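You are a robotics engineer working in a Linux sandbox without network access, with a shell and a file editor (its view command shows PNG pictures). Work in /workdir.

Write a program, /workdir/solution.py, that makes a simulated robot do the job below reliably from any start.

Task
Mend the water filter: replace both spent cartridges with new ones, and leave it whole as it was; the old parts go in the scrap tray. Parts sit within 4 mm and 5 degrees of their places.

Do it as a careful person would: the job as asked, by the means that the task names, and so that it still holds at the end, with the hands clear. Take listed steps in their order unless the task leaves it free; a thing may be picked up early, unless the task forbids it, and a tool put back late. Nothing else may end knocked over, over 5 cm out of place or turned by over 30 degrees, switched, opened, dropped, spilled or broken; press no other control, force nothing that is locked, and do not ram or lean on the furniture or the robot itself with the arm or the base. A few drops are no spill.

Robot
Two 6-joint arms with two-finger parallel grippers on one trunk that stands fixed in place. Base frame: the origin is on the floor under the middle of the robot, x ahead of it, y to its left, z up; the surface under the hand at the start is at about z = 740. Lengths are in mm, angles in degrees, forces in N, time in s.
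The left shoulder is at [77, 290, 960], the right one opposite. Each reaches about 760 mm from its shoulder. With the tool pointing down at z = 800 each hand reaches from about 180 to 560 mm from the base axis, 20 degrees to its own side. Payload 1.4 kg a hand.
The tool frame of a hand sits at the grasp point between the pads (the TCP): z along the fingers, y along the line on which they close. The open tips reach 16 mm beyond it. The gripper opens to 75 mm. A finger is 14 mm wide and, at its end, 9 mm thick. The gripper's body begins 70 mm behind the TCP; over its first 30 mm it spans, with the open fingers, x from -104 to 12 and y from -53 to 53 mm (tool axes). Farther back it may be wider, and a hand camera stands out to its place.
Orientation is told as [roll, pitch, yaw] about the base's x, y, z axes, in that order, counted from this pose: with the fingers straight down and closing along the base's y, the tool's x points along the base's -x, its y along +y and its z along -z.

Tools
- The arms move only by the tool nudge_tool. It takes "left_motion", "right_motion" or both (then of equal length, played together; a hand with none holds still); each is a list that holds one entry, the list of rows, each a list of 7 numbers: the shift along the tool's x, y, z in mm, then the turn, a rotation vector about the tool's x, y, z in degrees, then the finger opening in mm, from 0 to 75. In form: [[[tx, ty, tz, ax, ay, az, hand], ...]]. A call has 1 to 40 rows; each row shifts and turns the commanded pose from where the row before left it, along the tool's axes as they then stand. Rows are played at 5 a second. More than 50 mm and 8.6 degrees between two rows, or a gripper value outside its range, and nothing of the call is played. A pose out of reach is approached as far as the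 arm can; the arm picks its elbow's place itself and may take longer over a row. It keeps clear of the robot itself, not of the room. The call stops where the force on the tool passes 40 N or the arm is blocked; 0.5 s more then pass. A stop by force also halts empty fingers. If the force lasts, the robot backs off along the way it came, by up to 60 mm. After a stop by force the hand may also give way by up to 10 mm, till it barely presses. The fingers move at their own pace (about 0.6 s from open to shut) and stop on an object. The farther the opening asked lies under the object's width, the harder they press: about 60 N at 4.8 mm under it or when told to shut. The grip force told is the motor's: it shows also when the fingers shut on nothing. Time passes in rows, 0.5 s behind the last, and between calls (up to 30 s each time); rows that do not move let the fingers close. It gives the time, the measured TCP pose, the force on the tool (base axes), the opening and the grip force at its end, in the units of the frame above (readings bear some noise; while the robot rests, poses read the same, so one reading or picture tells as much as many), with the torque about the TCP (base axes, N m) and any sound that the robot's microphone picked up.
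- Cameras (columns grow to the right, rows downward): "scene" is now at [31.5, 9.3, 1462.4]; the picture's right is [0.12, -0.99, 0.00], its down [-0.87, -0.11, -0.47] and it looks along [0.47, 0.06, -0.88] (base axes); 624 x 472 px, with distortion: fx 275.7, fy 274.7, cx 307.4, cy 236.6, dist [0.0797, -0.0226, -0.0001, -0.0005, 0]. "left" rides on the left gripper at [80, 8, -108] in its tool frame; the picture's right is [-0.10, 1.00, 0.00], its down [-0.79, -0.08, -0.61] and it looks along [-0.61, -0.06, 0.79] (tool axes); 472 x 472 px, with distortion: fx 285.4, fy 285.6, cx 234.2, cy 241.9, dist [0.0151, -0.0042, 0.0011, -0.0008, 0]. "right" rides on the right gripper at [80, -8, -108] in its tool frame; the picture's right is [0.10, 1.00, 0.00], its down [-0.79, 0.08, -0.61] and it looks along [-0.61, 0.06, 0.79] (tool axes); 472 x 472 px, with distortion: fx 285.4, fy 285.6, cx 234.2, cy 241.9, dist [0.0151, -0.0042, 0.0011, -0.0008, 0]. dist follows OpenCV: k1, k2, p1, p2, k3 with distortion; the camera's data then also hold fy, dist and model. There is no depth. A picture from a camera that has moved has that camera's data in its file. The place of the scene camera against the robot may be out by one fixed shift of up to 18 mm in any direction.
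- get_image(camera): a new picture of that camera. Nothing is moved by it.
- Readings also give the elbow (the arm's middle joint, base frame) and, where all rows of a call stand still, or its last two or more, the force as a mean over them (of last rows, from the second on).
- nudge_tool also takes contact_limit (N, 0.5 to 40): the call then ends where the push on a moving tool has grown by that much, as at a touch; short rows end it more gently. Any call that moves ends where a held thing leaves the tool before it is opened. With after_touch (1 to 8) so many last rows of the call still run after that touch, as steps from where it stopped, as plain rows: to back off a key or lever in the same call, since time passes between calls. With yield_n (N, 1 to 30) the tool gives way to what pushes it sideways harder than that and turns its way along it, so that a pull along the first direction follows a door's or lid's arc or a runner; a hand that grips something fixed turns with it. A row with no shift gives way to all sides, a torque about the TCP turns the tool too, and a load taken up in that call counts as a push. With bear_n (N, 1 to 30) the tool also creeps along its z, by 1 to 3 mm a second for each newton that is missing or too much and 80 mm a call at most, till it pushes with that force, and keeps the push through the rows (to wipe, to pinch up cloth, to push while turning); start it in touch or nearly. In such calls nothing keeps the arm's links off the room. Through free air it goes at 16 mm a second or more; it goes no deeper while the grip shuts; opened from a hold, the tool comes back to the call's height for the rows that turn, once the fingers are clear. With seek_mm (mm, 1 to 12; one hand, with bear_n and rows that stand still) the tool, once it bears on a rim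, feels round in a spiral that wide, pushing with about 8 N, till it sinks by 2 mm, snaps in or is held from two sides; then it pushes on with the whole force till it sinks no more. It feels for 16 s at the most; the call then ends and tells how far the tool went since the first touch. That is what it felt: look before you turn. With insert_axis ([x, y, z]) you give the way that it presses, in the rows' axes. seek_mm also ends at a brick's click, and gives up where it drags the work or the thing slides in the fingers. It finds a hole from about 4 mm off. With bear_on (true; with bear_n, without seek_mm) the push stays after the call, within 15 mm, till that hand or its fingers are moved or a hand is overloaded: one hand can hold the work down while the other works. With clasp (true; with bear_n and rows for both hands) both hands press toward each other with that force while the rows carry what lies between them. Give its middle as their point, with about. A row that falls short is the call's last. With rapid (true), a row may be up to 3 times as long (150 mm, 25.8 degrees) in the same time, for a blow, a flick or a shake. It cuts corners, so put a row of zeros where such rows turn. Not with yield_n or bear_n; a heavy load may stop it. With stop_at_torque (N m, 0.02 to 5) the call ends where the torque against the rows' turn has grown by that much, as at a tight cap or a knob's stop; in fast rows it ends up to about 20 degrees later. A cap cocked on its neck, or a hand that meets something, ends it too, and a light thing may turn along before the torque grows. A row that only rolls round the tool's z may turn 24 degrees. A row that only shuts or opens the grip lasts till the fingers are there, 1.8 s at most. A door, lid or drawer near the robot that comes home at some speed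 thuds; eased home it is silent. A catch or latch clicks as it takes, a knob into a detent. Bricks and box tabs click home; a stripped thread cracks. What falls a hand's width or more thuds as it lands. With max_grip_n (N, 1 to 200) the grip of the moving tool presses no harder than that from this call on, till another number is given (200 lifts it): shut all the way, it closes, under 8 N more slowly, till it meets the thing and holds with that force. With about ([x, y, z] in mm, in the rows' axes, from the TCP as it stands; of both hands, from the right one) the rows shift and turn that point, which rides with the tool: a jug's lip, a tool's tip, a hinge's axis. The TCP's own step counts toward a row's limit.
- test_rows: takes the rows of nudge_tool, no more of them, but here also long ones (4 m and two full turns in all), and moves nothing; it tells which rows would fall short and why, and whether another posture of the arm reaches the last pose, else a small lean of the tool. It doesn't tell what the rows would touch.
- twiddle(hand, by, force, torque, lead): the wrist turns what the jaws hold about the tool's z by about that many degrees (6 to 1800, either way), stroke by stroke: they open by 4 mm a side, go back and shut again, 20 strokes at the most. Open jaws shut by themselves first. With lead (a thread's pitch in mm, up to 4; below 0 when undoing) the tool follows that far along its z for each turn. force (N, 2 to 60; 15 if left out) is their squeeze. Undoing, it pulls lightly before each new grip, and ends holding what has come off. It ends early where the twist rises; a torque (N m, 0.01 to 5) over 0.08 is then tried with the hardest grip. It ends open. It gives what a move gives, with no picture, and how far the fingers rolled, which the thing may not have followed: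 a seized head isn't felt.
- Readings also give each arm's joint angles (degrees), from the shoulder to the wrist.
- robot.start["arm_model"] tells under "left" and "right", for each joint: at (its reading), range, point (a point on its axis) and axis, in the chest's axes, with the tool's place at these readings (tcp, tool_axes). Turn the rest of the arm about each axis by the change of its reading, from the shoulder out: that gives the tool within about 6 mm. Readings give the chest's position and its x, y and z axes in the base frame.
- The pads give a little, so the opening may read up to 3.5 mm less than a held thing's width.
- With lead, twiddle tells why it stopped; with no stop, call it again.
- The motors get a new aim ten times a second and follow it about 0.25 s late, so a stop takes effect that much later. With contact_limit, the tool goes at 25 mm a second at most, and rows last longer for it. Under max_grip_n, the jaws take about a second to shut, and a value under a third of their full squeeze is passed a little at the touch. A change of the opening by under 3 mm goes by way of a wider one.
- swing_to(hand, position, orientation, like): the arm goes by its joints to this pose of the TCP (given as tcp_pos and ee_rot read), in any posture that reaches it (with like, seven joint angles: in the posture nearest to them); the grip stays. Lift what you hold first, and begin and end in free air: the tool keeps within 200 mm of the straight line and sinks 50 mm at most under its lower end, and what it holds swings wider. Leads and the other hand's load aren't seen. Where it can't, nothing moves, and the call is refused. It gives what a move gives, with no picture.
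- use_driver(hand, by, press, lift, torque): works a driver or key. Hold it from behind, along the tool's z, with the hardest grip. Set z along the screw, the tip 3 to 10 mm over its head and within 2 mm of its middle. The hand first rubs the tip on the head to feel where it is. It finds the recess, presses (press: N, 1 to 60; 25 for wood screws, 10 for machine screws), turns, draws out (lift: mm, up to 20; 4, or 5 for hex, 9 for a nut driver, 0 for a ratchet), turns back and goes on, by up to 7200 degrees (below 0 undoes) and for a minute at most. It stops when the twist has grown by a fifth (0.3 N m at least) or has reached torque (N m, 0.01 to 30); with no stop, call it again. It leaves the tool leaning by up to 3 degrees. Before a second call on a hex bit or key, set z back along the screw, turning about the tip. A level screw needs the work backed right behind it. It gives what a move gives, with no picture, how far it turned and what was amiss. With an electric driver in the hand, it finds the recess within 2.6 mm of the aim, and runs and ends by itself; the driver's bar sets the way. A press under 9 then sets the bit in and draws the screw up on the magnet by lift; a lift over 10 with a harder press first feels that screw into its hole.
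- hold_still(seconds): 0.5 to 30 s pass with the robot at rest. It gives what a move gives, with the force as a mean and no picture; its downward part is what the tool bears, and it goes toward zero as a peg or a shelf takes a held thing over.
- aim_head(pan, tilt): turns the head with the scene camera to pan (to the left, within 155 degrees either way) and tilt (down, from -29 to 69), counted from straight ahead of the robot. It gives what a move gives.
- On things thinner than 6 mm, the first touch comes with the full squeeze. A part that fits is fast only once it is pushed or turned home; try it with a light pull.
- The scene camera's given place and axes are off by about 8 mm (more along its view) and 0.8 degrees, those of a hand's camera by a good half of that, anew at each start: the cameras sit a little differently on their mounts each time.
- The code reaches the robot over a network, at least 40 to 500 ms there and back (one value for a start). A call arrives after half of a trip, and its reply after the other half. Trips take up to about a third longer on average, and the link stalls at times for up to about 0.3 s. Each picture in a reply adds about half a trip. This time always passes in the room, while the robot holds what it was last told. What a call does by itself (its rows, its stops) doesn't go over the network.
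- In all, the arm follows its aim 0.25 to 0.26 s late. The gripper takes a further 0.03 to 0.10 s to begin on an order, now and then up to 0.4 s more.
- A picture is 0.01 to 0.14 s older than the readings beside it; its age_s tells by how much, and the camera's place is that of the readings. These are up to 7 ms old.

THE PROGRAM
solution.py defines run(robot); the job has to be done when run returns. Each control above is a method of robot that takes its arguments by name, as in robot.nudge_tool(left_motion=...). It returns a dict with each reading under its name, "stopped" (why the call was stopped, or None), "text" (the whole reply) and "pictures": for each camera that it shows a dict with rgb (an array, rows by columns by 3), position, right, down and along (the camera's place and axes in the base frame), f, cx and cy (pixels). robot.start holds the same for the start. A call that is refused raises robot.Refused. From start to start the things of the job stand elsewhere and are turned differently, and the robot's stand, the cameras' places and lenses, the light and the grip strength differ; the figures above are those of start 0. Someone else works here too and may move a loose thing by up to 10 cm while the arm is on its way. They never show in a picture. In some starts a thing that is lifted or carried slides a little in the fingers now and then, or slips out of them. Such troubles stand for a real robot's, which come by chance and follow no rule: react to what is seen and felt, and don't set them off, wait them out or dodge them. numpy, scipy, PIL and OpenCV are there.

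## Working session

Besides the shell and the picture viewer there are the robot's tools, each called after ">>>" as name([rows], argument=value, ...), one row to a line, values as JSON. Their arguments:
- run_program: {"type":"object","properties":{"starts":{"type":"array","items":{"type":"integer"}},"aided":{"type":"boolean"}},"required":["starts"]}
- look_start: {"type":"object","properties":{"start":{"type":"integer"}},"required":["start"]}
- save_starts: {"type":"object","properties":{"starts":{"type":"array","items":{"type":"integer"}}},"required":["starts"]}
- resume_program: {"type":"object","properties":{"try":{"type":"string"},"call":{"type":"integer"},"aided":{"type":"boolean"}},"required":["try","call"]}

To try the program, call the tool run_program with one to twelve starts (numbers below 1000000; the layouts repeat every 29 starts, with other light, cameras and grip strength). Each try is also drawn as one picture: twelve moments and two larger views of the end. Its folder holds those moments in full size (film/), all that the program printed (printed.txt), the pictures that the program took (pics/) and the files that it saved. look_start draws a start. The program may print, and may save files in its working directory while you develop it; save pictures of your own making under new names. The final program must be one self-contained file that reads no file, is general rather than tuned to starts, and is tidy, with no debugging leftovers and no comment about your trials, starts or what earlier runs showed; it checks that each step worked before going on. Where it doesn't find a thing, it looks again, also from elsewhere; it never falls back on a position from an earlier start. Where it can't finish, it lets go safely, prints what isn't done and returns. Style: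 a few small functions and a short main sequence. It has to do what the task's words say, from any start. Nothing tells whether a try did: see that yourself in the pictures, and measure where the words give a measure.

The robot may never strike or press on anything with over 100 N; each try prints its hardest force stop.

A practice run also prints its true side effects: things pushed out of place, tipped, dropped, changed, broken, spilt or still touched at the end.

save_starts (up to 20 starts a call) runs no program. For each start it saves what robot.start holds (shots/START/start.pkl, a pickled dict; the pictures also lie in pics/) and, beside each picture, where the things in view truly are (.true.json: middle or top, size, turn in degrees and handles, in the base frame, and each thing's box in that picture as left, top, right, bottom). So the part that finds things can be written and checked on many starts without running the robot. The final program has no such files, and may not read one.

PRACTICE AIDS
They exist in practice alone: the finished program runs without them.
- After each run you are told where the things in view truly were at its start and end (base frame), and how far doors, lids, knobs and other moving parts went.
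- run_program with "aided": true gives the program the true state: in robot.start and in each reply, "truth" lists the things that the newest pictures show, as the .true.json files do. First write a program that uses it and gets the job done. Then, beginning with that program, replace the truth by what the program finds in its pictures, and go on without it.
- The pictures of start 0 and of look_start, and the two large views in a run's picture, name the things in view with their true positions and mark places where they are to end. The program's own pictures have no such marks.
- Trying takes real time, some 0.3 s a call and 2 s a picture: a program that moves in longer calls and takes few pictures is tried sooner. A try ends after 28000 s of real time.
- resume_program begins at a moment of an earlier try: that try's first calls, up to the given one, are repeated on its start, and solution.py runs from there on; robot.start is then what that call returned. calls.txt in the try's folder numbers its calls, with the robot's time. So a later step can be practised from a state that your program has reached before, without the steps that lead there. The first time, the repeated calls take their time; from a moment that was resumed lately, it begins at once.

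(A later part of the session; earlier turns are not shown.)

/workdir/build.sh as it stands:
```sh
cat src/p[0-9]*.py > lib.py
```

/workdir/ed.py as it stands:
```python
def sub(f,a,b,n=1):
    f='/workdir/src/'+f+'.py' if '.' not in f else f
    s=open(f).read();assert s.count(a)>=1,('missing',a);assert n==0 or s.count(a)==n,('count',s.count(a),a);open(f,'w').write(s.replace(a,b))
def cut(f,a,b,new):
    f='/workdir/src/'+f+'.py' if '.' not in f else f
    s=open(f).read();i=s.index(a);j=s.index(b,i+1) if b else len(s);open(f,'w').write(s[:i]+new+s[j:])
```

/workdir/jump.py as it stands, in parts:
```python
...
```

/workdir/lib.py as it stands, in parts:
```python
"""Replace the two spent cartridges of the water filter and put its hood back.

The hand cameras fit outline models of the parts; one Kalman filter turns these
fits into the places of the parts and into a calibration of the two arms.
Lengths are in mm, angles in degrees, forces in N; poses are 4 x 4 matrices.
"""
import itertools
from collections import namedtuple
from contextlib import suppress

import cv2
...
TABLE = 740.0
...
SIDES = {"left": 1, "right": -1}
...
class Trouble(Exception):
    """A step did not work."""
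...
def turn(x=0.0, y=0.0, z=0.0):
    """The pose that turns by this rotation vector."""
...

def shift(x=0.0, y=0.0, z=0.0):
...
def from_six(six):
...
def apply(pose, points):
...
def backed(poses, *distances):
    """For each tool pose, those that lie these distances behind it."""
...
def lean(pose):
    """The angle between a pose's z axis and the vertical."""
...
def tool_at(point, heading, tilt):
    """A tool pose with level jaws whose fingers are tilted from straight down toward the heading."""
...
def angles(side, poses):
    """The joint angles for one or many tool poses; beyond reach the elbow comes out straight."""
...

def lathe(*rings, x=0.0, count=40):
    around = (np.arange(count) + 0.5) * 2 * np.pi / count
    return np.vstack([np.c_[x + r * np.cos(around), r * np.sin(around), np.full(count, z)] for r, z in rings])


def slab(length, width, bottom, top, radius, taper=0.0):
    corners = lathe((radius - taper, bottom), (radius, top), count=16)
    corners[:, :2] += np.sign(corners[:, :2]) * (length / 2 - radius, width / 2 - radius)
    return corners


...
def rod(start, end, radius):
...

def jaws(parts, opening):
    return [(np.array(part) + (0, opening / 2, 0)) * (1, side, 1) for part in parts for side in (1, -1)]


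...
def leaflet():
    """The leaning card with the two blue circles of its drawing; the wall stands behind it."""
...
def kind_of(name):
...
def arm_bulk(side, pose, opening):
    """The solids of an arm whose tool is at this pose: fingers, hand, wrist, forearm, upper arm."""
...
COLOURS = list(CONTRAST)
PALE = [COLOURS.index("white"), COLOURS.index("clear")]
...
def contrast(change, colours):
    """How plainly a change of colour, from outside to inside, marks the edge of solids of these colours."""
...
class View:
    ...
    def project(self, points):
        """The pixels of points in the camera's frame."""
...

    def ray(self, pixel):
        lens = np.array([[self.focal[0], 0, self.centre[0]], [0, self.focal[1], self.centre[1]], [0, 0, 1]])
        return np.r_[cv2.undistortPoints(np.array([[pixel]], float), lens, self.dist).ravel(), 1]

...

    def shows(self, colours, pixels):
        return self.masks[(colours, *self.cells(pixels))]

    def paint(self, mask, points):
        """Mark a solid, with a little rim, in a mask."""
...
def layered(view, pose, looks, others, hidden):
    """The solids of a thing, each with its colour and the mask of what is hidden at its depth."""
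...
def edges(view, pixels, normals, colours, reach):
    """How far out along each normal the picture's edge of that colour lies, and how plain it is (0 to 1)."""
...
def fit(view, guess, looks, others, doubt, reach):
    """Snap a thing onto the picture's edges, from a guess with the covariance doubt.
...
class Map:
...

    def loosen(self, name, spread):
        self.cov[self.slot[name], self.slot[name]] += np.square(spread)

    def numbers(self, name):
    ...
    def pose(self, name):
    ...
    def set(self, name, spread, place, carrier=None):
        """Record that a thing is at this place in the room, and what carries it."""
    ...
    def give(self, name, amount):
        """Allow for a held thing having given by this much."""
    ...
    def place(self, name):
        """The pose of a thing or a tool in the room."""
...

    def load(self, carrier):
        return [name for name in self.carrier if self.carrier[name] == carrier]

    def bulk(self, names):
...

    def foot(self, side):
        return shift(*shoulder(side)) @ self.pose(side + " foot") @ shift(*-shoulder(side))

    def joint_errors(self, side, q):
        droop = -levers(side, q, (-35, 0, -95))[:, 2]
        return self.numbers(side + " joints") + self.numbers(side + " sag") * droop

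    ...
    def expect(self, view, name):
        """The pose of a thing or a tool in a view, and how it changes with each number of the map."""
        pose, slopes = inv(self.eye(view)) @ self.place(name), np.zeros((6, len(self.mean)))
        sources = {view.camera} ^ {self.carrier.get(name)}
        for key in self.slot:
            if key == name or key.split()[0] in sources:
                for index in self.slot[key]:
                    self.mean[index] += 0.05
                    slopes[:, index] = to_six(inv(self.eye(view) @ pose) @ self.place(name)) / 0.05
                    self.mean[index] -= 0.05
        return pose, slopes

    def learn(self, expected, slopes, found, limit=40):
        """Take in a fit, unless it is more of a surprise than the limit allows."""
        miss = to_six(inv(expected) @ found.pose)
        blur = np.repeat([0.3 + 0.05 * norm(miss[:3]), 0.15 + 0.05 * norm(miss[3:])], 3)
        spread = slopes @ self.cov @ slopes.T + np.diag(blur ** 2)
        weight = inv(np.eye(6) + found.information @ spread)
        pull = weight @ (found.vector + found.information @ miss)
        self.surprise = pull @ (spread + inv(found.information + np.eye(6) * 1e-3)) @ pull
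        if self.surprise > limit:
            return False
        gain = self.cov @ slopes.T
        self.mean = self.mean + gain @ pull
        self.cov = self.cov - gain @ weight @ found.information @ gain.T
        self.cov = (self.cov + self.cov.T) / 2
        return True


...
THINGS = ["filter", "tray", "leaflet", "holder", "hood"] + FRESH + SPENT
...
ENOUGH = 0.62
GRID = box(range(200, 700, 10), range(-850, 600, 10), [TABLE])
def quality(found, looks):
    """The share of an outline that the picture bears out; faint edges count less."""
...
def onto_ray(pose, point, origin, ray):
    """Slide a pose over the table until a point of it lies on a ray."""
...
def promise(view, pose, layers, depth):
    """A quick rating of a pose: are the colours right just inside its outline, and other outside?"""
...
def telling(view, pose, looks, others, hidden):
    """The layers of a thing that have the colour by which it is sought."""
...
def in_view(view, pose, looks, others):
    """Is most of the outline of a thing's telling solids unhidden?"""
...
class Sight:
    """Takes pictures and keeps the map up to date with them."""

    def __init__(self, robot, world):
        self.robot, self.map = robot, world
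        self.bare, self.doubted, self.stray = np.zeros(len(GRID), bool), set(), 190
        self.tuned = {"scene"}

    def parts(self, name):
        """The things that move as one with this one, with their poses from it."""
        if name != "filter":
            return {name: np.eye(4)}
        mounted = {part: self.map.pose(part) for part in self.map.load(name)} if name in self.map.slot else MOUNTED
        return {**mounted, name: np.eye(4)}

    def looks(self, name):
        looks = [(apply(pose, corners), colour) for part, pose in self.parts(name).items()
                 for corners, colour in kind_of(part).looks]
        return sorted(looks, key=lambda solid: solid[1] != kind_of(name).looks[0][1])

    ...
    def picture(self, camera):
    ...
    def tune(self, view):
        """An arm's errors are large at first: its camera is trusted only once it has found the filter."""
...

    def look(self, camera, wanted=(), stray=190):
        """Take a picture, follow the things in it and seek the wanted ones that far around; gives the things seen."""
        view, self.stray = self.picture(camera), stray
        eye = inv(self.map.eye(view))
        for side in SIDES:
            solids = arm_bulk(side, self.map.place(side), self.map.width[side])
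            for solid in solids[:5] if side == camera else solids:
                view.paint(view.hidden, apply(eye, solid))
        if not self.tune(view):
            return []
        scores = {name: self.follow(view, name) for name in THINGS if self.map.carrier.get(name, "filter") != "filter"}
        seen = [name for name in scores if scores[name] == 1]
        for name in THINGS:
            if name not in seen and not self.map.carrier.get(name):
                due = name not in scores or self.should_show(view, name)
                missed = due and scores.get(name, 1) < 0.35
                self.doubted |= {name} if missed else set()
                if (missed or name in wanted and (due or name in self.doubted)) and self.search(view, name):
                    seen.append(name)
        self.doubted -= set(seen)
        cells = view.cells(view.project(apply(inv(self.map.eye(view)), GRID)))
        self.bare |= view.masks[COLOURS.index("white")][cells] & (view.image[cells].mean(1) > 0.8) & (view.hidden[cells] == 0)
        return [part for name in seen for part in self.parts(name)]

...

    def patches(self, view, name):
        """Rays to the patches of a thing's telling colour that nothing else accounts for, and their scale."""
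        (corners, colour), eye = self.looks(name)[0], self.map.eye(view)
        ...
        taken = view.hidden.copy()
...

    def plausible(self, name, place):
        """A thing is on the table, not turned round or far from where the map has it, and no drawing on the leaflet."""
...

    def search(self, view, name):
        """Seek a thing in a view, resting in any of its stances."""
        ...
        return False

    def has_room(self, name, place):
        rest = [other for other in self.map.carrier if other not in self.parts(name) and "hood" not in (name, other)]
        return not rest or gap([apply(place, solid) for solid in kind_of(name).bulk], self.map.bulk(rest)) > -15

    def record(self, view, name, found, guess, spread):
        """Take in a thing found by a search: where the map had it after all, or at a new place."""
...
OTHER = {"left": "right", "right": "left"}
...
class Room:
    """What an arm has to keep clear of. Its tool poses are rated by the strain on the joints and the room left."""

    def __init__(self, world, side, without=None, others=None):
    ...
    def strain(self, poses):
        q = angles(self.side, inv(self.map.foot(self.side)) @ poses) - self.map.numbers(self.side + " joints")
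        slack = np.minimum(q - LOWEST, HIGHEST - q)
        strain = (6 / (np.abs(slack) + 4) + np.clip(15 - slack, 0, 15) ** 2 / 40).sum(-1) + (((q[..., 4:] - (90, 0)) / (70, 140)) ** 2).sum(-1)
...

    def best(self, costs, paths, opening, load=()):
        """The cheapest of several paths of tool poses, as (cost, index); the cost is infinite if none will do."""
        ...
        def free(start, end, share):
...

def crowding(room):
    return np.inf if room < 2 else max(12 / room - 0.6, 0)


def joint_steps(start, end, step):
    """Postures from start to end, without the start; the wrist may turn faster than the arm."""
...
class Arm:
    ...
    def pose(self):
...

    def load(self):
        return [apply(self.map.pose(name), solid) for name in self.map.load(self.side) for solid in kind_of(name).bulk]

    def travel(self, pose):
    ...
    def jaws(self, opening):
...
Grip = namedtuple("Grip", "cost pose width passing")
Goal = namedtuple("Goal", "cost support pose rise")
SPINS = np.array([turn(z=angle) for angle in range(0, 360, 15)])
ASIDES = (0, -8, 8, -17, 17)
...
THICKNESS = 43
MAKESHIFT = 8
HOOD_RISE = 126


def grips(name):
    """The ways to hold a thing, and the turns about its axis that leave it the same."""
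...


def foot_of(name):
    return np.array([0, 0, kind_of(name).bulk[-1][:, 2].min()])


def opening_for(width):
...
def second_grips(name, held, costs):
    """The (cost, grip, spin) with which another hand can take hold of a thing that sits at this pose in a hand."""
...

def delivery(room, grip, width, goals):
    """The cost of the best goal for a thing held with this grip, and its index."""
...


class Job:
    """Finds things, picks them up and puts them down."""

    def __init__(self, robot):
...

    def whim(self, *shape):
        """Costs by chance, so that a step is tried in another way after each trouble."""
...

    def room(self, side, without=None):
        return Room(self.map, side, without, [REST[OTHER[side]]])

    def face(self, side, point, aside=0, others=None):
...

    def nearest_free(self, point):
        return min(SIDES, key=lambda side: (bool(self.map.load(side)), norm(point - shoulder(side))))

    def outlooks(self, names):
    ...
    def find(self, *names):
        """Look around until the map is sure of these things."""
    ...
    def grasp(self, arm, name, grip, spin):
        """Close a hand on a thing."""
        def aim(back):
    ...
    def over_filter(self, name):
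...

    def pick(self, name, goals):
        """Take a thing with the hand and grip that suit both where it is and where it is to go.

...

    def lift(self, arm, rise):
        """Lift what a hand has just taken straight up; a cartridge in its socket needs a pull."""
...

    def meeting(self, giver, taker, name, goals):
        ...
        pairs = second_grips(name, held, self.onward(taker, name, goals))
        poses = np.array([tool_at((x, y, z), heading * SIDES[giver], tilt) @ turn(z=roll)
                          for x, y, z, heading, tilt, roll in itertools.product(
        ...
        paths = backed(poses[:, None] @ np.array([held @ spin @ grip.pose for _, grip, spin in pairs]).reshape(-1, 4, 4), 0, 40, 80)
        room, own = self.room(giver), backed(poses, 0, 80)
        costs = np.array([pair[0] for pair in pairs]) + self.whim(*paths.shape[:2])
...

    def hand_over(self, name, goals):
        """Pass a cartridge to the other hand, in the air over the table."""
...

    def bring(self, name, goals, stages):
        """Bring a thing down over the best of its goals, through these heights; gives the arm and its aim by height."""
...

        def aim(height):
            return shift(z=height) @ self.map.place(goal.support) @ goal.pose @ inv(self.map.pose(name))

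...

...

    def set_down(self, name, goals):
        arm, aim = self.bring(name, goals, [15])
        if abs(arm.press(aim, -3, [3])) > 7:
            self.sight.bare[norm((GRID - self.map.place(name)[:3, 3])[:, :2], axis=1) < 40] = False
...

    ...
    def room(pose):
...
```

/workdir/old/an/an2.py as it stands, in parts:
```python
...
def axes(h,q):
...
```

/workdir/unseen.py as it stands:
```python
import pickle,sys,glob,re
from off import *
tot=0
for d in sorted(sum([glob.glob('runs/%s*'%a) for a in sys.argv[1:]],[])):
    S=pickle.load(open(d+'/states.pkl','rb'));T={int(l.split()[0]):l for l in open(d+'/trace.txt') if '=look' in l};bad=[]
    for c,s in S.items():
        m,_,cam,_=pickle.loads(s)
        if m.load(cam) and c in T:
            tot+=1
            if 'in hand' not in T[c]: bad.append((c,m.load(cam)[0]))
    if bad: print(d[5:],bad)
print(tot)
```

```bash
cd /workdir; python3 fin.py 026; python3 unseen.py 026; python3 jump.py 025 026
```

```text
026_start100 1.0/1 1.0/0 hood 1.0/-1/0 filter 0/0
026_start101 0.0/0 1.4/1 hood 1.0/0/0 filter 0/0
026_start102 0.0/0 1.0/0 hood 2.2/0/0 filter 0/0
026_start103 0.0/0 1.0/1 hood 1.4/0/0 filter 0/0
026_start104 1.4/2 1.4/1 hood 1.0/1/0 filter 0/0
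026_start105 1.0/1 1.4/0 hood 2.2/-1/0 filter 0/0
026_start94 1.0/1 0.0/0 hood 1.4/0/0 filter 0/0
026_start95 1.0/1 1.4/1 hood 1.0/0/0 filter 0/0
026_start96 0.0/1 1.0/1 hood 1.0/-1/0 filter 0/0
026_start97 0.0/0 0.0/0 hood 0.0/0/0 filter 0/0
026_start98 1.0/1 1.4/1 hood 0.0/0/0 filter 0/0
026_start99 0.0/0 1.0/1 hood 1.4/-1/0 filter 0/0
266
025_start45 119 scrap tray [[435.0, -240.0, 755.0], [441.0, -223.0, 755.0]] 0
025_start55 213 filter hood [[447.0, -484.0, 809.0], [461.0, -492.0, 809.0]] 0
025_start92 105 scrap tray [[385.0, -340.0, 755.0], [387.0, -326.0, 755.0]] 0
026_start104 137 fresh cartridge [[427.0, 63.0, 794.0], [442.0, 138.0, 794.0], [444.0, 19.0, 778.0]] 60
```

```bash
cd /workdir; mkdir -p old/src_026; cp src/* old/src_026/; awk 'length>119{print FILENAME":"FNR": "$0}' src/*.py; python3 -m pyflakes lib.py 2>&1 | head; python3 -m pycodestyle --max-line-length=120 lib.py 2>&1 | head -5; for f in src/p*.py; do echo "$f: $(head -3 $f | cat -A | cut -c1-30 | tr '\n' ' ') ... $(tail -3 $f | cat -A | cut -c1-20| tr '\n' ' ')"; done
```

```text
src/p1.py:114:     ahead, across = np.cos(swing) * axes[0] + np.sin(swing) * axes[1], np.cos(swing) * axes[1] - np.sin(swing) * axes[0]
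src/p1.py:122:     return np.degrees(np.stack([-sign * swing, lift, elbow, pitch - lift - elbow + np.pi, np.pi / 2 + sign * aside, sign * roll], -1))
src/p2.py:84: FINGER_BULK = [[(8, 0, 14), (8, 2.5, 14), (1, 0, 16), (-5, 0, 14), (8, 0, -14), (8, 7.5, -14), (-33, 0, -14), (-33, 3, -14)],
src/p2.py:85:                [(8, 0, -14), (8, 7.5, -14), (-33, 0, -14), (-33, 3, -14), (8, 23, -51), (8, 23, -70), (8, 2, -70), (-84, 2, -64)]]
src/p2.py:114:     links = [rod(wrist, wrist + axes[4] * SIDES[side] * 70, 40), rod(pitch, wrist, 52), rod(knuckle, pitch, 46), rod(base, elbow, 55)]
src/p3.py:71:             hull = cv2.convexHull(np.clip(self.project(points[points[:, 2] > 15]), -3000, 3000).round().astype(np.int32))
src/p3.py:78:     solids = [(apply(pose, corners), k) for k, (corners, _) in enumerate(looks)] + [(points, None) for points in others]
src/p5.py:29:     right = view.shows(colours, pixels - step) & (contrast(change[:, None], colours)[:, 0] > np.where(np.isin(colours, PALE), 0.04, 0.07))
src/p5.py:121:         self.bare |= view.masks[COLOURS.index("white")][cells] & (view.image[cells].mean(1) > 0.8) & (view.hidden[cells] == 0)
src/p5.py:133:         doubt = slopes @ self.map.cov @ slopes.T * 4 + np.diag(kind_of(name).stances[0][2]) ** 2 / (400 if held else 50)
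src/p5.py:166:         """A thing is on the table, not turned round or far from where the map has it, and no drawing on the leaflet."""
src/p5.py:182:             guesses.sort(key=lambda guess: promise(view, guess, layered(view, guess, looks, [], view.hidden), 1 + scale / 3))
src/p5.py:188:             if (score > max(ENOUGH, fits[0][0] - 0.15) and in_view(view, found.pose, looks, others) and self.has_room(name, eye @ found.pose)
src/p6.py:33:         strain = (6 / (np.abs(slack) + 4) + np.clip(15 - slack, 0, 15) ** 2 / 40).sum(-1) + (((q[..., 4:] - (90, 0)) / (70, 140)) ** 2).sum(-1)
src/p6.py:66:                 paths = [next((path + [via] for path in known if free(path[-1], via, share)), None) for known in branches]
src/p6.py:69:                     return [q for start, end in zip(stops, stops[1:]) for q in joint_steps(start, end, 4.5)] or ends[1:]
src/p6.py:77:         offsets = [(part, (-back, 0, up)) for up, back in ((50, 15), (25, 90), (60, 70), (120, 50), (160, 130)) for part in (0.5, 0, 1)]
src/p7.py:86:         ways = [pose] + [way for way in ways + [shift(z=up) @ pose for up in range(20, 170, 20)] if room.strain(way) < np.inf]
src/p8.py:19:         tilts = [(tilt, abs(tilt - 25) / 30) for tilt in range(10, 61, 10)] + [(tilt, MAKESHIFT) for tilt in (-50, -40, 75, 90)]
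src/p8.py:23:     high = [Grip(abs(tilt - 35) / 30, tool_at((0, 0, -14), 0, tilt) @ shift(x=2), THICKNESS, 12) for tilt in (15, 25, 35, 45, 55, 70)]
src/p8.py:71:         """Aim a hand's camera at a point, with the other arm at these poses or else at rest; gives whether it could."""
src/p8.py:177:                 cost, index = room.best(norm(spins[:, :3, 3], axis=1) / 3 + self.whim(len(spins)), paths, opening_for(grip.width))
src/p8.py:205:                               (340, 420), (-80, 0, 80), (990, 1050), range(-90, 1, 30), range(10, 91, 20), range(-120, 121, 30))])
src/p8.py:206:         paths = backed(poses[:, None] @ np.array([held @ spin @ grip.pose for _, grip, spin in pairs]).reshape(-1, 4, 4), 0, 40, 80)
src/p8.py:214:                 cost, index = Room(self.map, taker, name, [poses[k]]).best(costs[k] + first, paths[k], opening_for(THICKNESS))
src/p8.py:233:         """Bring a thing down over the best of its goals, through these heights; gives the arm and its aim by height."""
src/p9.py:41:     """Goals in the tray: a cartridge rests on its low edge and leans so that it lies down in a free lane, or it stands."""
python3.13: No module named pyflakes
python3.13: No module named pycodestyle
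src/p1.py: """Replace the two spent cartr $ The hand cameras fit outline m  ...     return shift(*re $ $ 
src/p2.py: $ # ---------------------------- # A solid is the convex hull o  ...     links = [rod(wri     return hand_bulk $ 
src/p3.py: $ # ---------------------------- $  ...     return Fit(guess                np.bi $ 
src/p4.py: $ # ---------------------------- $  ...         self.cov = (         return True$ $ 
src/p5.py: $ # ---------------------------- $  ...             self.map         return self. $ 
src/p6.py: $ # ---------------------------- $  ...     count = int(np.c     return [start +  $ 
src/p7.py: $ # ---------------------------- $  ...         self.opening         self.send([a $ 
src/p8.py: $ # ---------------------------- # A grip is a tool pose counte  ...             arm.back $ $ 
src/p9.py: $ # ---------------------------- $  ...     trouble = persis     if trouble:$         print(f"The  
```

```bash
cd /workdir; cat > e.py <<'E'
from ed import *
# p1
cut('p1','"""Replace the two','import itertools','''"""Replace the two spent cartridges of the water filter and put its hood back.

The cameras fit outline models of the parts (pictures, sight). One Kalman filter turns
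these fits into the places of the parts and into a calibration of the two arms (map).
Grips, viewpoints and ways are chosen from the map (planning, handling). Each step of
the job is checked, and tried again in another way after a trouble; see run at the end.

Lengths are in mm, angles in degrees, forces in N; poses are 4 x 4 matrices.
"""
''')
sub('p1','''    ahead, across = np.cos(swing) * axes[0] + np.sin(swing) * axes[1], np.cos(swing) * axes[1] - np.sin(swing) * axes[0]
''','''    ahead = np.cos(swing) * axes[0] + np.sin(swing) * axes[1]
    across = np.cos(swing) * axes[1] - np.sin(swing) * axes[0]
''')
sub('p1','''    return np.degrees(np.stack([-sign * swing, lift, elbow, pitch - lift - elbow + np.pi, np.pi / 2 + sign * aside, sign * roll], -1))''',
'''    joints = [-sign * swing, lift, elbow, pitch - lift - elbow + np.pi, np.pi / 2 + sign * aside, sign * roll]
    return np.degrees(np.stack(joints, -1))''')
# p2
sub('p2','''FINGER_BULK = [[(8, 0, 14), (8, 2.5, 14), (1, 0, 16), (-5, 0, 14), (8, 0, -14), (8, 7.5, -14), (-33, 0, -14), (-33, 3, -14)],
               [(8, 0, -14), (8, 7.5, -14), (-33, 0, -14), (-33, 3, -14), (8, 23, -51), (8, 23, -70), (8, 2, -70), (-84, 2, -64)]]''',
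'''FINGER_WAIST = [(8, 0, -14), (8, 7.5, -14), (-33, 0, -14), (-33, 3, -14)]
FINGER_BULK = [[(8, 0, 14), (8, 2.5, 14), (1, 0, 16), (-5, 0, 14)] + FINGER_WAIST,
               FINGER_WAIST + [(8, 23, -51), (8, 23, -70), (8, 2, -70), (-84, 2, -64)]]''')
sub('p2','''    links = [rod(wrist, wrist + axes[4] * SIDES[side] * 70, 40), rod(pitch, wrist, 52), rod(knuckle, pitch, 46), rod(base, elbow, 55)]
''','''    motor = wrist + axes[4] * SIDES[side] * 70
    links = [rod(wrist, motor, 40), rod(pitch, wrist, 52), rod(knuckle, pitch, 46), rod(base, elbow, 55)]
''')
sub('p2','''def lathe(*rings, x=0.0, count=40):
''','''def lathe(*rings, x=0.0, count=40):
    """An upright round solid from rings (radius, height)."""
''')
sub('p2','''def slab(length, width, bottom, top, radius, taper=0.0):
''','''def slab(length, width, bottom, top, radius, taper=0.0):
    """A block with rounded upright edges."""
''')
sub('p2','''def jaws(parts, opening):
''','''def jaws(parts, opening):
    """The solids of both fingers, from those of one."""
''')
# p3
sub('p3','''            hull = cv2.convexHull(np.clip(self.project(points[points[:, 2] > 15]), -3000, 3000).round().astype(np.int32))
''','''            pixels = np.clip(self.project(points[points[:, 2] > 15]), -3000, 3000)
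            hull = cv2.convexHull(pixels.round().astype(np.int32))
''')
sub('p3','''    solids = [(apply(pose, corners), k) for k, (corners, _) in enumerate(looks)] + [(points, None) for points in others]
''','''    solids = [(apply(pose, corners), k) for k, (corners, _) in enumerate(looks)]
    solids += [(points, None) for points in others]
''')
sub('p3','''    def ray(self, pixel):
''','''    def ray(self, pixel):
        """The direction, in the camera's frame, in which a pixel looks."""
''')
sub('p3','''    def shows(self, colours, pixels):
''','''    def shows(self, colours, pixels):
        """May each pixel be of its colour?"""
''')
# p4
sub('p4','''        self.surprise = pull @ (spread + inv(found.information + np.eye(6) * 1e-3)) @ pull
        if self.surprise > limit:''','''        surprise = pull @ (spread + inv(found.information + np.eye(6) * 1e-3)) @ pull
        if surprise > limit:''')
sub('p4','''        """The pose of a thing or a tool in a view, and how it changes with each number of the map."""
''','''        """The pose of a thing or a tool in a view, and how it changes with each number of the map.

        The errors of the camera's arm and of the carrier count, unless these are one and the same.
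        """
''')
sub('p4','''    def loosen(self, name, spread):
''','''    def loosen(self, name, spread):
        """Be less sure of the numbers of a name."""
''')
sub('p4','''    def load(self, carrier):
''','''    def load(self, carrier):
        """The things that a carrier bears."""
''')
sub('p4','''    def foot(self, side):
''','''    def foot(self, side):
        """How an arm as a whole is displaced from where it is said to stand."""
''')
sub('p4','''    def joint_errors(self, side, q):
''','''    def joint_errors(self, side, q):
        """By how much each joint truly is beyond its reading: a fixed offset, and sag under the hand's weight."""
''')
# p5
sub('p5','''    right = view.shows(colours, pixels - step) & (contrast(change[:, None], colours)[:, 0] > np.where(np.isin(colours, PALE), 0.04, 0.07))
''','''    plain = contrast(change[:, None], colours)[:, 0] > np.where(np.isin(colours, PALE), 0.04, 0.07)
    right = view.shows(colours, pixels - step) & plain
''')
sub('p5','''    """Takes pictures and keeps the map up to date with them."""
''','''    """Takes pictures and keeps the map up to date with them.

    It also knows which points of the grid were seen bare, and which things were missed where the map has them.
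    """
''')
sub('p5','''    def looks(self, name):
''','''    def looks(self, name):
        """The coloured solids of a thing and its parts, those of its telling colour first."""
''')
cut('p5','''    def look(self, camera''','''    def patches(''','''    def hide_arms(self, view):
        eye = inv(self.map.eye(view))
        for side in SIDES:
            solids = arm_bulk(side, self.map.place(side), self.map.width[side])
            for solid in solids[:5] if side == view.camera else solids:
                view.paint(view.hidden, apply(eye, solid))

    def note_bare_table(self, view):
        cells = view.cells(view.project(apply(inv(self.map.eye(view)), GRID)))
        white = view.masks[COLOURS.index("white")][cells] & (view.image[cells].mean(1) > 0.8)
        self.bare |= white & (view.hidden[cells] == 0)

    def look(self, camera, wanted=(), stray=190):
        """Take a picture, follow the things in it and seek the wanted ones that far around; gives the things seen."""
        view, self.stray = self.picture(camera), stray
        self.hide_arms(view)
        if not self.tune(view):
            return []
        known = [name for name in THINGS if name in self.map.carrier and self.map.carrier[name] != "filter"]
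        scores = {name: self.follow(view, name) for name in known}
        seen = [name for name in scores if scores[name] == 1]
        for name in THINGS:
            if name not in seen and not self.map.carrier.get(name):
                due = name not in scores or self.should_show(view, name)
                missed = due and scores.get(name, 1) < 0.35
                if missed:
                    self.doubted.add(name)
                if (missed or name in wanted and (due or name in self.doubted)) and self.search(view, name):
                    seen.append(name)
        self.doubted -= set(seen)
        self.note_bare_table(view)
        return [part for name in seen for part in self.parts(name)]

    def should_show(self, view, name):
        return in_view(view, inv(self.map.eye(view)) @ self.map.place(name), self.looks(name), self.others(view, name))

    def refit_slid(self, view, name, expected, doubt, found):
        """Try whether a held thing has slid or swung in the fingers; gives the better fit."""
        looks, others, slides = self.looks(name), self.others(view, name), self.map.slides(name)
        fits = [fit(view, expected @ from_six(seed @ slides), looks, others, doubt + slides.T @ slides * 30, 12)
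                for seed in itertools.product((0, 7, 14, 22, 30), (-12, 0, 12))]
        slid = max(fits, key=lambda slid: quality(slid, looks))
        if quality(slid, looks) > max(quality(found, looks) + 0.12, 0.55):
            self.map.give(name, 10)
            return slid
        return found

    def follow(self, view, name):
        """Fit a thing where the map has it; gives 1 if it is there, else the quality of the fit."""
        looks, others, held = self.looks(name), self.others(view, name), self.map.carrier[name]
        spread = kind_of(name).stances[0][2]
        if held:
            self.map.give(name, 0.7)
        expected, slopes = self.map.expect(view, name)
        doubt = slopes @ self.map.cov @ slopes.T * 4 + np.diag(spread) ** 2 / (400 if held else 50)
        reach = min(3 + np.sqrt(np.trace(doubt[:3, :3])) * view.focal[0] / norm(expected[:3, 3]) / 2, 16)
        found = fit(view, expected, looks, others, doubt, reach)
        if held == view.camera and quality(found, looks) < 0.8:
            found = self.refit_slid(view, name, expected, doubt, found)
        trusted = held or reach < 10 or in_view(view, found.pose, looks, others)
        if quality(found, looks) < (0.5 if held else ENOUGH) or not trusted:
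            return quality(found, looks)
        if self.map.learn(expected, slopes, found):
            return 1
        if held in (None, view.camera):
            self.map.set(name, np.full(6, 4) if held else spread, self.map.place(name), held)
        return int(self.map.learn(*self.map.expect(view, name), found))

''')
sub('p5','''"""A thing is on the table, not turned round or far from where the map has it, and no drawing on the leaflet."""''',
'''"""A thing is on the table, not turned round or far from where the map has it, and no mere drawing."""''')
cut('p5','''    def search(self''','''    def has_room(''','''    def candidates(self, view, name):
        """Fits of a thing in each of its stances on the patches of its colour: (score, fit, guess, spread)."""
        looks, others, eye = self.looks(name), self.others(view, name), self.map.eye(view)
        rays, scale = self.patches(view, name)
        middles = [corners.mean(0) for corners, colour in looks if colour == looks[0][1]][:2]
        slack = 0.7 if view.camera in self.tuned else np.repeat((100, 16), 3)

        def rating(guess):
            return promise(view, guess, layered(view, guess, looks, [], view.hidden), 1 + scale / 3)

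        for rank, (stance, turns, spread) in enumerate(kind_of(name).stances):
            guesses = [onto_ray(shift(z=TABLE) @ turn(z=angle) @ stance, middle, eye[:3, 3], ray)
                       for ray, middle, angle in itertools.product(rays, middles, turns)]
            guesses = [inv(eye) @ guess for guess in guesses if self.plausible(name, guess)]
            for guess in sorted(guesses, key=rating)[-8:]:
                found = fit(view, guess, looks, others, np.diag(np.square(spread) + slack), max(4, scale))
                yield quality(found, looks) - 0.03 * rank, found, eye @ guess, np.array(spread)

    def search(self, view, name):
        """Seek a thing anywhere in a view; gives whether it was found."""
        looks, others = self.looks(name), self.others(view, name)
        fits = sorted(self.candidates(view, name), key=lambda item: -item[0])
        for score, found, guess, spread in fits:
            if (score > max(ENOUGH, fits[0][0] - 0.15) and in_view(view, found.pose, looks, others)
                    and self.has_room(name, self.map.eye(view) @ found.pose)
                    and promise(view, found.pose, telling(view, found.pose, looks, others, view.hidden), 2) > 0.6):
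                return self.record(view, name, found, guess, spread)
        return False

''')
sub('p5','''    def has_room(self, name, place):
''','''    def has_room(self, name, place):
        """Could a thing be at this place without being inside another? The hood is hollow."""
''')
# p6
sub('p6','''        q = angles(self.side, inv(self.map.foot(self.side)) @ poses) - self.map.numbers(self.side + " joints")
''','''        """The cost of tool poses for nearing the joints' limits and for a twisted wrist; infinite beyond reach."""
        q = angles(self.side, inv(self.map.foot(self.side)) @ poses) - self.map.numbers(self.side + " joints")
''')
sub('p6','''        strain = (6 / (np.abs(slack) + 4) + np.clip(15 - slack, 0, 15) ** 2 / 40).sum(-1) + (((q[..., 4:] - (90, 0)) / (70, 140)) ** 2).sum(-1)
        return np.where(slack.min(-1) < 1.5, np.inf, strain)''','''        limits = (6 / (np.abs(slack) + 4) + np.clip(15 - slack, 0, 15) ** 2 / 40).sum(-1)
        twist = (((q[..., 4:] - (90, 0)) / (70, 140)) ** 2).sum(-1)
        return np.where(slack.min(-1) < 1.5, np.inf, limits + twist)''')
sub('p6','''                paths = [next((path + [via] for path in known if free(path[-1], via, share)), None) for known in branches]
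''','''                paths = [next((path + [via] for path in known if free(path[-1], via, share)), None)
                         for known in branches]
''')
sub('p6','''                    return [q for start, end in zip(stops, stops[1:]) for q in joint_steps(start, end, 4.5)] or ends[1:]''',
'''                    return [q for leg in zip(stops, stops[1:]) for q in joint_steps(*leg, 4.5)] or ends[1:]''')
sub('p6','''        offsets = [(part, (-back, 0, up)) for up, back in ((50, 15), (25, 90), (60, 70), (120, 50), (160, 130)) for part in (0.5, 0, 1)]
''','''        offsets = [(part, (-back, 0, up)) for up, back in ((50, 15), (25, 90), (60, 70), (120, 50), (160, 130))
                   for part in (0.5, 0, 1)]
''')
sub('p6','''def crowding(room):
''','''def crowding(room):
    """The cost of having only so much room."""
''')
sub('p6','''    """What an arm has to keep clear of. Its tool poses are rated by the strain on the joints and the room left."""
''','''    """What an arm has to keep clear of: furniture, things (without one), the other arm (at these poses)."""
''')
# p7
sub('p7','''        ways = [pose] + [way for way in ways + [shift(z=up) @ pose for up in range(20, 170, 20)] if room.strain(way) < np.inf]
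''','''        ways += [shift(z=up) @ pose for up in range(20, 170, 20)]
        ways = [pose] + [way for way in ways if room.strain(way) < np.inf]
''')
sub('p7','''    def load(self):
''','''    def load(self):
        """The solids of what the hand holds, in the tool's frame."""
''')
# p8
cut('p8','def grips(name):','def foot_of(','''def hood_grips():
    """By the ends or by the flanks of the handle; the odd tilts serve a hood that has fallen over."""
    tilts = [(tilt, abs(tilt - 25) / 30) for tilt in range(10, 61, 10)]
    tilts += [(tilt, MAKESHIFT) for tilt in (-50, -40, 75, 90)]
    return [Grip(cost + extra, tool_at((0, 0, 135), heading, tilt) @ shift(z=-7), width, np.inf)
            for heading, width, cost in ((90, 59, 0), (-90, 59, 0), (0, 13, 0.5), (180, 13, 0.5))
            for tilt, extra in tilts]


def cartridge_grips():
    """Just under the cap, or round the middle, which suits one that lies."""
    high = [Grip(abs(tilt - 35) / 30, tool_at((0, 0, -14), 0, tilt) @ shift(x=2), THICKNESS, 12)
            for tilt in (15, 25, 35, 45, 55, 70)]
    low = [Grip(1.5, tool_at((0, 0, -50), 0, sign * tilt) @ shift(2, 0, -4), THICKNESS, 6)
           for tilt in (50, 65, 80, 95, 110, 125) for sign in (1, -1)]
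    return high + low


def grips(name):
    """The ways to hold a thing, and the turns about its axis that leave it the same."""
    return (hood_grips(), SPINS[:1]) if name == "hood" else (cartridge_grips(), SPINS)


''')
sub('p8','''"""Aim a hand's camera at a point, with the other arm at these poses or else at rest; gives whether it could."""''',
'''"""Aim a hand's camera at a point, with the other arm at these poses or at rest; gives whether it could."""''')
sub('p8','''    def room(self, side, without=None):
''','''    def room(self, side, without=None):
        """The room of an arm while the other one rests."""
''')
sub('p8','''    def nearest_free(self, point):
''','''    def nearest_free(self, point):
        """The hand to look at a point with: an empty one, if there is one."""
''')
cut('p8','''    def pick(self''','''    def lift(self''','''    def holds(self, side, name, rise, onward):
        """Each (cost, grip, spin) with which a hand may take a thing where it is, lift it and get it to its goals.

        A cartridge that lies against something is met off its middle, so that a finger rolls it clear.
        """
        (holds, spins), room = grips(name), self.room(side, name)
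        if name != "hood" and lean(self.map.place(name)) > 75:
            spins = np.vstack([spins @ shift(y=aside) for aside in ASIDES])
        for grip, rest in zip(holds, onward[side]):
            paths = backed(self.map.place(name) @ spins @ grip.pose, 0, 40, 80, 0)
            paths[:, 3, 2, 3] += rise
            costs = norm(spins[:, :3, 3], axis=1) / 3 + self.whim(len(spins))
            cost, index = room.best(costs, paths, opening_for(grip.width))
            if cost < np.inf and rest > grip.passing:
                takers = second_grips(name, inv(grip.pose), onward[OTHER[side]])
                rest = min([rest] + [grip.passing + taker[0] for taker in takers])
            cost += rest + self.whim()
            if cost < np.inf:
                yield cost, grip, spins[index]

    def pick(self, name, goals):
        """Take a thing with the hand and grip that suit both where it is and where it is to go."""
        self.find(name)
        rise = HOOD_RISE if name == "hood" and self.over_filter(name) else RISE
        onward = {side: self.onward(side, name, goals) for side in SIDES}
        options = [(*hold, side) for side in SIDES for hold in self.holds(side, name, rise, onward)]
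        if not options:
            raise Trouble(f"no hand can take {name}")
        _, grip, spin, side = min(options, key=lambda option: option[0])
        self.arms[OTHER[side]].rest()
        self.grasp(self.arms[side], name, grip, spin)
        self.origin = Goal(MAKESHIFT, None, self.map.place(name), rise)
        self.lift(self.arms[side], rise)

''')
sub('p8','HOOD_RISE = 126\n','RISE, HOOD_RISE = 55, 126\n')
cut('p8','''        poses = np.array([tool_at((x, y, z), heading''','''        room, own =''','''        poses = offers(giver)
        takes = np.array([held @ spin @ grip.pose for _, grip, spin in pairs]).reshape(-1, 4, 4)
        paths = backed(poses[:, None] @ takes, 0, 40, 80)
''')
sub('p8','''                cost, index = Room(self.map, taker, name, [poses[k]]).best(costs[k] + first, paths[k], opening_for(THICKNESS))
''','''                beside = Room(self.map, taker, name, [poses[k]])
                cost, index = beside.best(costs[k] + first, paths[k], opening_for(THICKNESS))
''')
sub('p8','''def delivery(room''','''def offers(side):
    """Tool poses in which a hand may hold a thing out to the other one."""
    points = list(itertools.product((340, 420), (-80, 0, 80), (990, 1050)))
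    ways = itertools.product(points, range(-90, 1, 30), range(10, 91, 20), range(-120, 121, 30))
    return np.array([tool_at(point, heading * SIDES[side], tilt) @ turn(z=roll)
                     for point, heading, tilt, roll in ways])


def delivery(room''')
cut('p8','''    def bring(self''','''        def aim(height):''','''    def deliverer(self, name, goals):
        """Get a thing into a hand that reaches one of its goals; gives the arm and that goal."""
        if not goals:
            raise Trouble(f"there is no place for {name}")
        if self.map.carrier.get(name) not in SIDES:
            self.pick(name, goals)
        for passes_left in (2, 1, 0):
            arm = self.arms[self.map.carrier[name]]
            self.sight.look(arm.side)
            index = delivery(self.room(arm.side), inv(self.map.pose(name)), self.grip.width, goals)[1]
            if index is not None:
                return arm, goals[index]
            if not passes_left or name == "hood":
                raise Trouble(f"{name} cannot be brought to its place")
            self.hand_over(name, goals)

    def bring(self, name, goals, stages):
        """Bring a thing down over its best goal, through these heights; gives the arm and its aim by height.

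        Over the filter or the tray, the other hand's camera watches from the side.
        """
        arm, goal = self.deliverer(name, goals)

''')
sub('p8','''    def set_down(self, name, goals):
''','''    def set_down(self, name, goals):
        """Put a thing down at one of its goals, and let go once it bears there."""
''')
sub('p8','''    """Finds things, picks them up and puts them down."""
''','''    """Finds things, picks them up and puts them down. One thing is handled at a time."""
''')
# p9
sub('p9','''"""Goals in the tray: a cartridge rests on its low edge and leans so that it lies down in a free lane, or it stands."""''',
'''"""Goals in the tray: a cartridge leans on its low edge so that it lies down in a free lane, or it stands."""''')
sub('p9',', 55)',', RISE)',0)
for k in range(1,10):
    f='/workdir/src/p%d.py'%k;s=open(f).read().strip('\n');open(f,'w').write(s+('\n\n\n' if k<9 else '\n'))
E
python3 e.py; sh build.sh; awk 'length>119{print FILENAME":"FNR": "$0}' src/*.py; grep -n "RISE" src/p9.py; wc -l lib.py; sed -i 's/print(.    learn.,r,.%.0f.%m.surprise)/print("    learn",r)/' r3.py; grep -n surprise *.py | grep -v lib.py | grep -v solution.py
```

```text
35:    return [Goal(cost + 3 * (spin[1, 0] > -0.4), None, shift(*point) @ spin @ stance, RISE)
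53:            goals += [Goal(cost, "tray", pose @ spin, RISE) for spin in SPINS[::12] if squeeze < 9]
55:    return goals + [Goal(5, "tray", spot @ spin, RISE) for spot in spots if room(spot) > 3 for spin in SPINS[::2]]
145:    goals = [Goal(rank, "filter", socket @ spin, RISE) for rank, socket in enumerate(empty) for spin in SPINS]
155:    goals = [Goal(MAKESHIFT * rank, "filter", pose, HOOD_RISE) for rank, pose in enumerate(seats)]
1559 lib.py
e.py:60:sub('p4','''        self.surprise = pull @ (spread + inv(found.information + np.eye(6) * 1e-3)) @ pull
e.py:61:        if self.surprise > limit:''','''        surprise = pull @ (spread + inv(found.information + np.eye(6) * 1e-3)) @ pull
e.py:62:        if surprise > limit:''')
```

```bash
cd /workdir && ls && wc -l lib.py solution.py && cat build.sh && cat dev_solution.py && cat dev.py
```

```text
__pycache__
b.sh
ba2.pkl
bench.py
build.sh
dev.py
dev_solution.py
e.py
ed.py
fin.py
fuzz.py
fuzz2.py
hb.py
hb.sh
jump.py
lay.py
lib.py
mont.py
off.py
old
pics
q.py
r1.py
r2.py
r3.py
runs
s1.py
s2.py
s3.py
shots
show_truth.py
shp.py
sim.py
sim.sh
sim2.py
solution.py
src
start0
sv.py
t1.py
t3.py
t4.py
tr.sh
unseen.py
v
 1559 lib.py
    3 solution.py
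 1562 total
cat src/p[0-9]*.py > lib.py
import sys;sys.path.insert(0,'/workdir')
import dev
def run(robot): dev.main(robot)
"""development wrapper: logs calls, traces steps, saves overlays"""
from off import *
import os,traceback
def pack(r):
    r=dict(r)
    if r.get('pictures'): r['pictures']={c:{**p,'rgb':cv2.imencode('.png',p['rgb'])[1]} for c,p in r['pictures'].items()}
    return r
def unpack(r):
    r=dict(r)
    if r.get('pictures'): r['pictures']={c:{**p,'rgb':cv2.imdecode(p['rgb'],1)} for c,p in r['pictures'].items()}
    return r
class Rec:
    def __init__(s,robot): s.r=robot;s.start=robot.start;s.Refused=robot.Refused;s.log=[('start',{},pack(robot.start))];s.last=robot.start;s.truth=None
    def __getattr__(s,n):
        def f(**k):
            if len(s.log)>G.limit: raise RuntimeError('call limit')
            try: r=getattr(s.r,n)(**k)
            except s.Refused as e: say('!! REFUSED',e);s.log.append((n,k,{'refused':str(e)}));raise
            s.log.append((n,k,pack(r)))
            if n!='get_image':
                s.last=r
                if r['stopped'] or r.get('heard') or 'reach' in r['text'] or 'short' in r['text']: say('!!',r['stopped'],r.get('heard'),r['text'][:300].split('time_s')[0].replace('\n',' ') if not r.get('heard') or r['stopped'] else '')
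            if 'truth' in r: s.truth=r['truth']
            return r
        return f
    def save(s): pickle.dump(s.log,open('log.pkl','wb'));pickle.dump(G.states,open('states.pkl','wb'))
class G: states={};limit=450;rob=None;out=None;depth=0;ov=True;job=None
def say(*a):
    print('%3d %4.0f %s'%(len(G.rob.log)-1,G.rob.last['time_s'],' '*G.depth),*a,file=G.out,flush=True)
def ps(p): return '(%.0f,%.0f,%.0f t%.0f h%.0f)'%(*p[:3,3],180-lean(p),bearing(p[:3,2]))
def wrap(owner,name,before=None,after=None):
    f=getattr(owner,name)
    def g(*a,**k):
        if before: say(name,before(*a,**k))
        G.depth+=bool(before)
        try: r=f(*a,**k)
        except (Trouble,ValueError,cv2.error) as t:
            if before and not getattr(t,'said',0):
                say('TROUBLE',t if isinstance(t,Trouble) else 'CRASH '+repr(t));t.said=1
                if not isinstance(t,Trouble): traceback.print_exc()
            raise
        finally: G.depth-=bool(before)
        if after: say('='+name,after(r,*a,**k))
        return r
    g.__name__=name;setattr(owner,name,g)
def force(a): return 'F%s w%.1f'%(np.round(G.rob.last[a.side+'_wrist_force']).astype(int),a.map.width[a.side])
def miss(a,p): return '%s miss %s %s'%(a.side[0],a.pose()[:3,3]-p[:3,3],to_six(inv(p)@a.pose())[3:])+' '+force(a)
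def looked(r,s,camera,wanted=(),stray=0):
    m=s.map;n=len(G.rob.log)-1
    if G.ov: cv2.imwrite('ov/%03d.jpg'%n,overlay(s,1),[1,88])
    d=[]
    for k in m.carrier:
        if k in r and m.carrier[k]!='filter':
            P=m.place(k);e=P[:3,3]-G.before[k][:3,3] if k in G.before else None
            d.append(k[:2]+k[-1]+('NEW(%.0f,%.0f,%.0f l%.0f)'%(*P[:3,3],lean(P)) if e is None else '(%.0f,%.0f,%.0f|%.0f)'%(*e,norm(to_six(inv(P)@G.before[k])[3:5])) if norm(e)>1.5 else '')+('[in hand %s l%.0f]'%(inv(m.pose(k))[:3,3],lean(P)) if m.carrier[k] else ''))
    t=''
    if G.rob.truth:
        E=errors(m,G.rob.truth);c=E['filter'][0]*(1,1,0) if 'filter' in E else 0
        t=' ERR '+fmt({k:(e-c,a) for k,(e,a) in E.items() if k in r and (norm(e-c)>4 or abs(a)>2.5)})
    return camera+' '+' '.join(d)+(' DOUBT %s'%s.doubted if s.doubted else '')+t
def install():
    f=Sight.look
    def look(s,camera,wanted=(),stray=190):
        G.states[len(G.rob.log)]=pickle.dumps((s.map,s.doubted,camera,list(wanted)))
        G.before={k:s.map.place(k) for k in s.map.carrier};return f(s,camera,wanted,stray)
    Sight.look=look
    wrap(Sight,'look',None,looked);wrap(Sight,'check_camera',None,lambda r,s,side:'%s %s %s'%(side,r,s.map.mean[s.map.slot[side+' camera']]))
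    for n in 'survey take_off_hood scrap install put_on_hood let_go'.split(): wrap(lib,n,lambda job,*a:(setattr(G,'job',job),' '.join(a))[1])
    wrap(lib,'mount',lambda job,name,seats:'%s %s'%(name,[np.round(offset(job,name,s),1) for s in seats]))
    for n in 'pick hand_over'.split(): wrap(Job,n,lambda s,name,*a:name)
    wrap(Job,'grasp',lambda s,arm,name,grip,spin:'%s %s %s grip %s'%(arm.side,name,ps(s.map.place(name)@spin@grip.pose),ps(grip.pose)))
    wrap(Job,'release',lambda s,arm:'%s at %s lean %.0f'%(arm.held(),s.map.place(arm.held())[:3,3],lean(s.map.place(arm.held()))))
    wrap(Job,'recover',lambda s:'')
    wrap(Arm,'travel',None,lambda r,a,p:ps(p)+' '+miss(a,p));wrap(Arm,'move',None,lambda r,a,p,*k,**kk:ps(p)+' '+miss(a,p))
    wrap(Arm,'settle',None,lambda r,a,p,*k,**kk:miss(a,p));wrap(Arm,'jaws',None,lambda r,a,o:'%s %s'%(o,force(a)))
    wrap(Arm,'push',None,lambda r,a,f,*k:'%s z%.1f %s'%(f,a.pose()[2,3],force(a)))
install()
def main(robot,out=None,ov=True):
    G.rob=Rec(robot);G.out=out or open('trace.txt','w');G.ov=ov;os.makedirs('ov',exist_ok=True);t=time.process_time()
    try: lib.run(G.rob)
    except Exception: traceback.print_exc(file=G.out);traceback.print_exc(limit=-3)
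    finally:
        if not out: G.rob.save();print(*[' '.join(l.split()[:1]+l.split()[3:])[:60]+';' for l in open('trace.txt') if 'TROUBLE' in l][:12])
        print('calls',len(G.rob.log),'t',G.rob.last['time_s'],'cpu %.0f'%(time.process_time()-t))
class Replay:
    class Refused(Exception): pass
    class End(BaseException): pass
    def __init__(s,run,stop=None):
        s.L=pickle.load(open(f'/workdir/runs/{run}/log.pkl','rb'))[:stop and stop+1];s.start=unpack(s.L[0][2]);s.k=0
    def __getattr__(s,n):
        def f(**k):
            s.k+=1
            if s.k>=len(s.L): raise s.End()
            m,kk,r=s.L[s.k]
            if m!=n or set(kk)!=set(k) or n=='get_image' and kk!=k: print('DIVERGED at',s.k,n,m);raise s.End()
            if 'refused' in r: raise s.Refused(r['refused'])
            return unpack(r)
        return f
def replay(run,stop=None,quiet=True):
    os.chdir('/tmp')
    try: main(Replay(run,stop),open('/tmp/trace.txt','w') if quiet else sys.stdout,False)
    except Replay.End: pass
    os.chdir('/workdir');return G.job

def state(run,call):
    """a Sight as it was before the look at this call"""
    L=pickle.load(open(f'/workdir/runs/{run}/log.pkl','rb'));m,d,c,w=pickle.loads(pickle.load(open(f'/workdir/runs/{run}/states.pkl','rb'))[call])
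    S=Sight(Fake(unpack(L[call][2])),m);S.doubted=d;S.tuned|=set(SIDES) if call>16 else set()
    class R: log=[0]*(call+1);last={'time_s':0};truth=L[call][2].get('truth')
    G.rob=R;G.out=sys.stdout;G.ov=False
    return S,c,w
```

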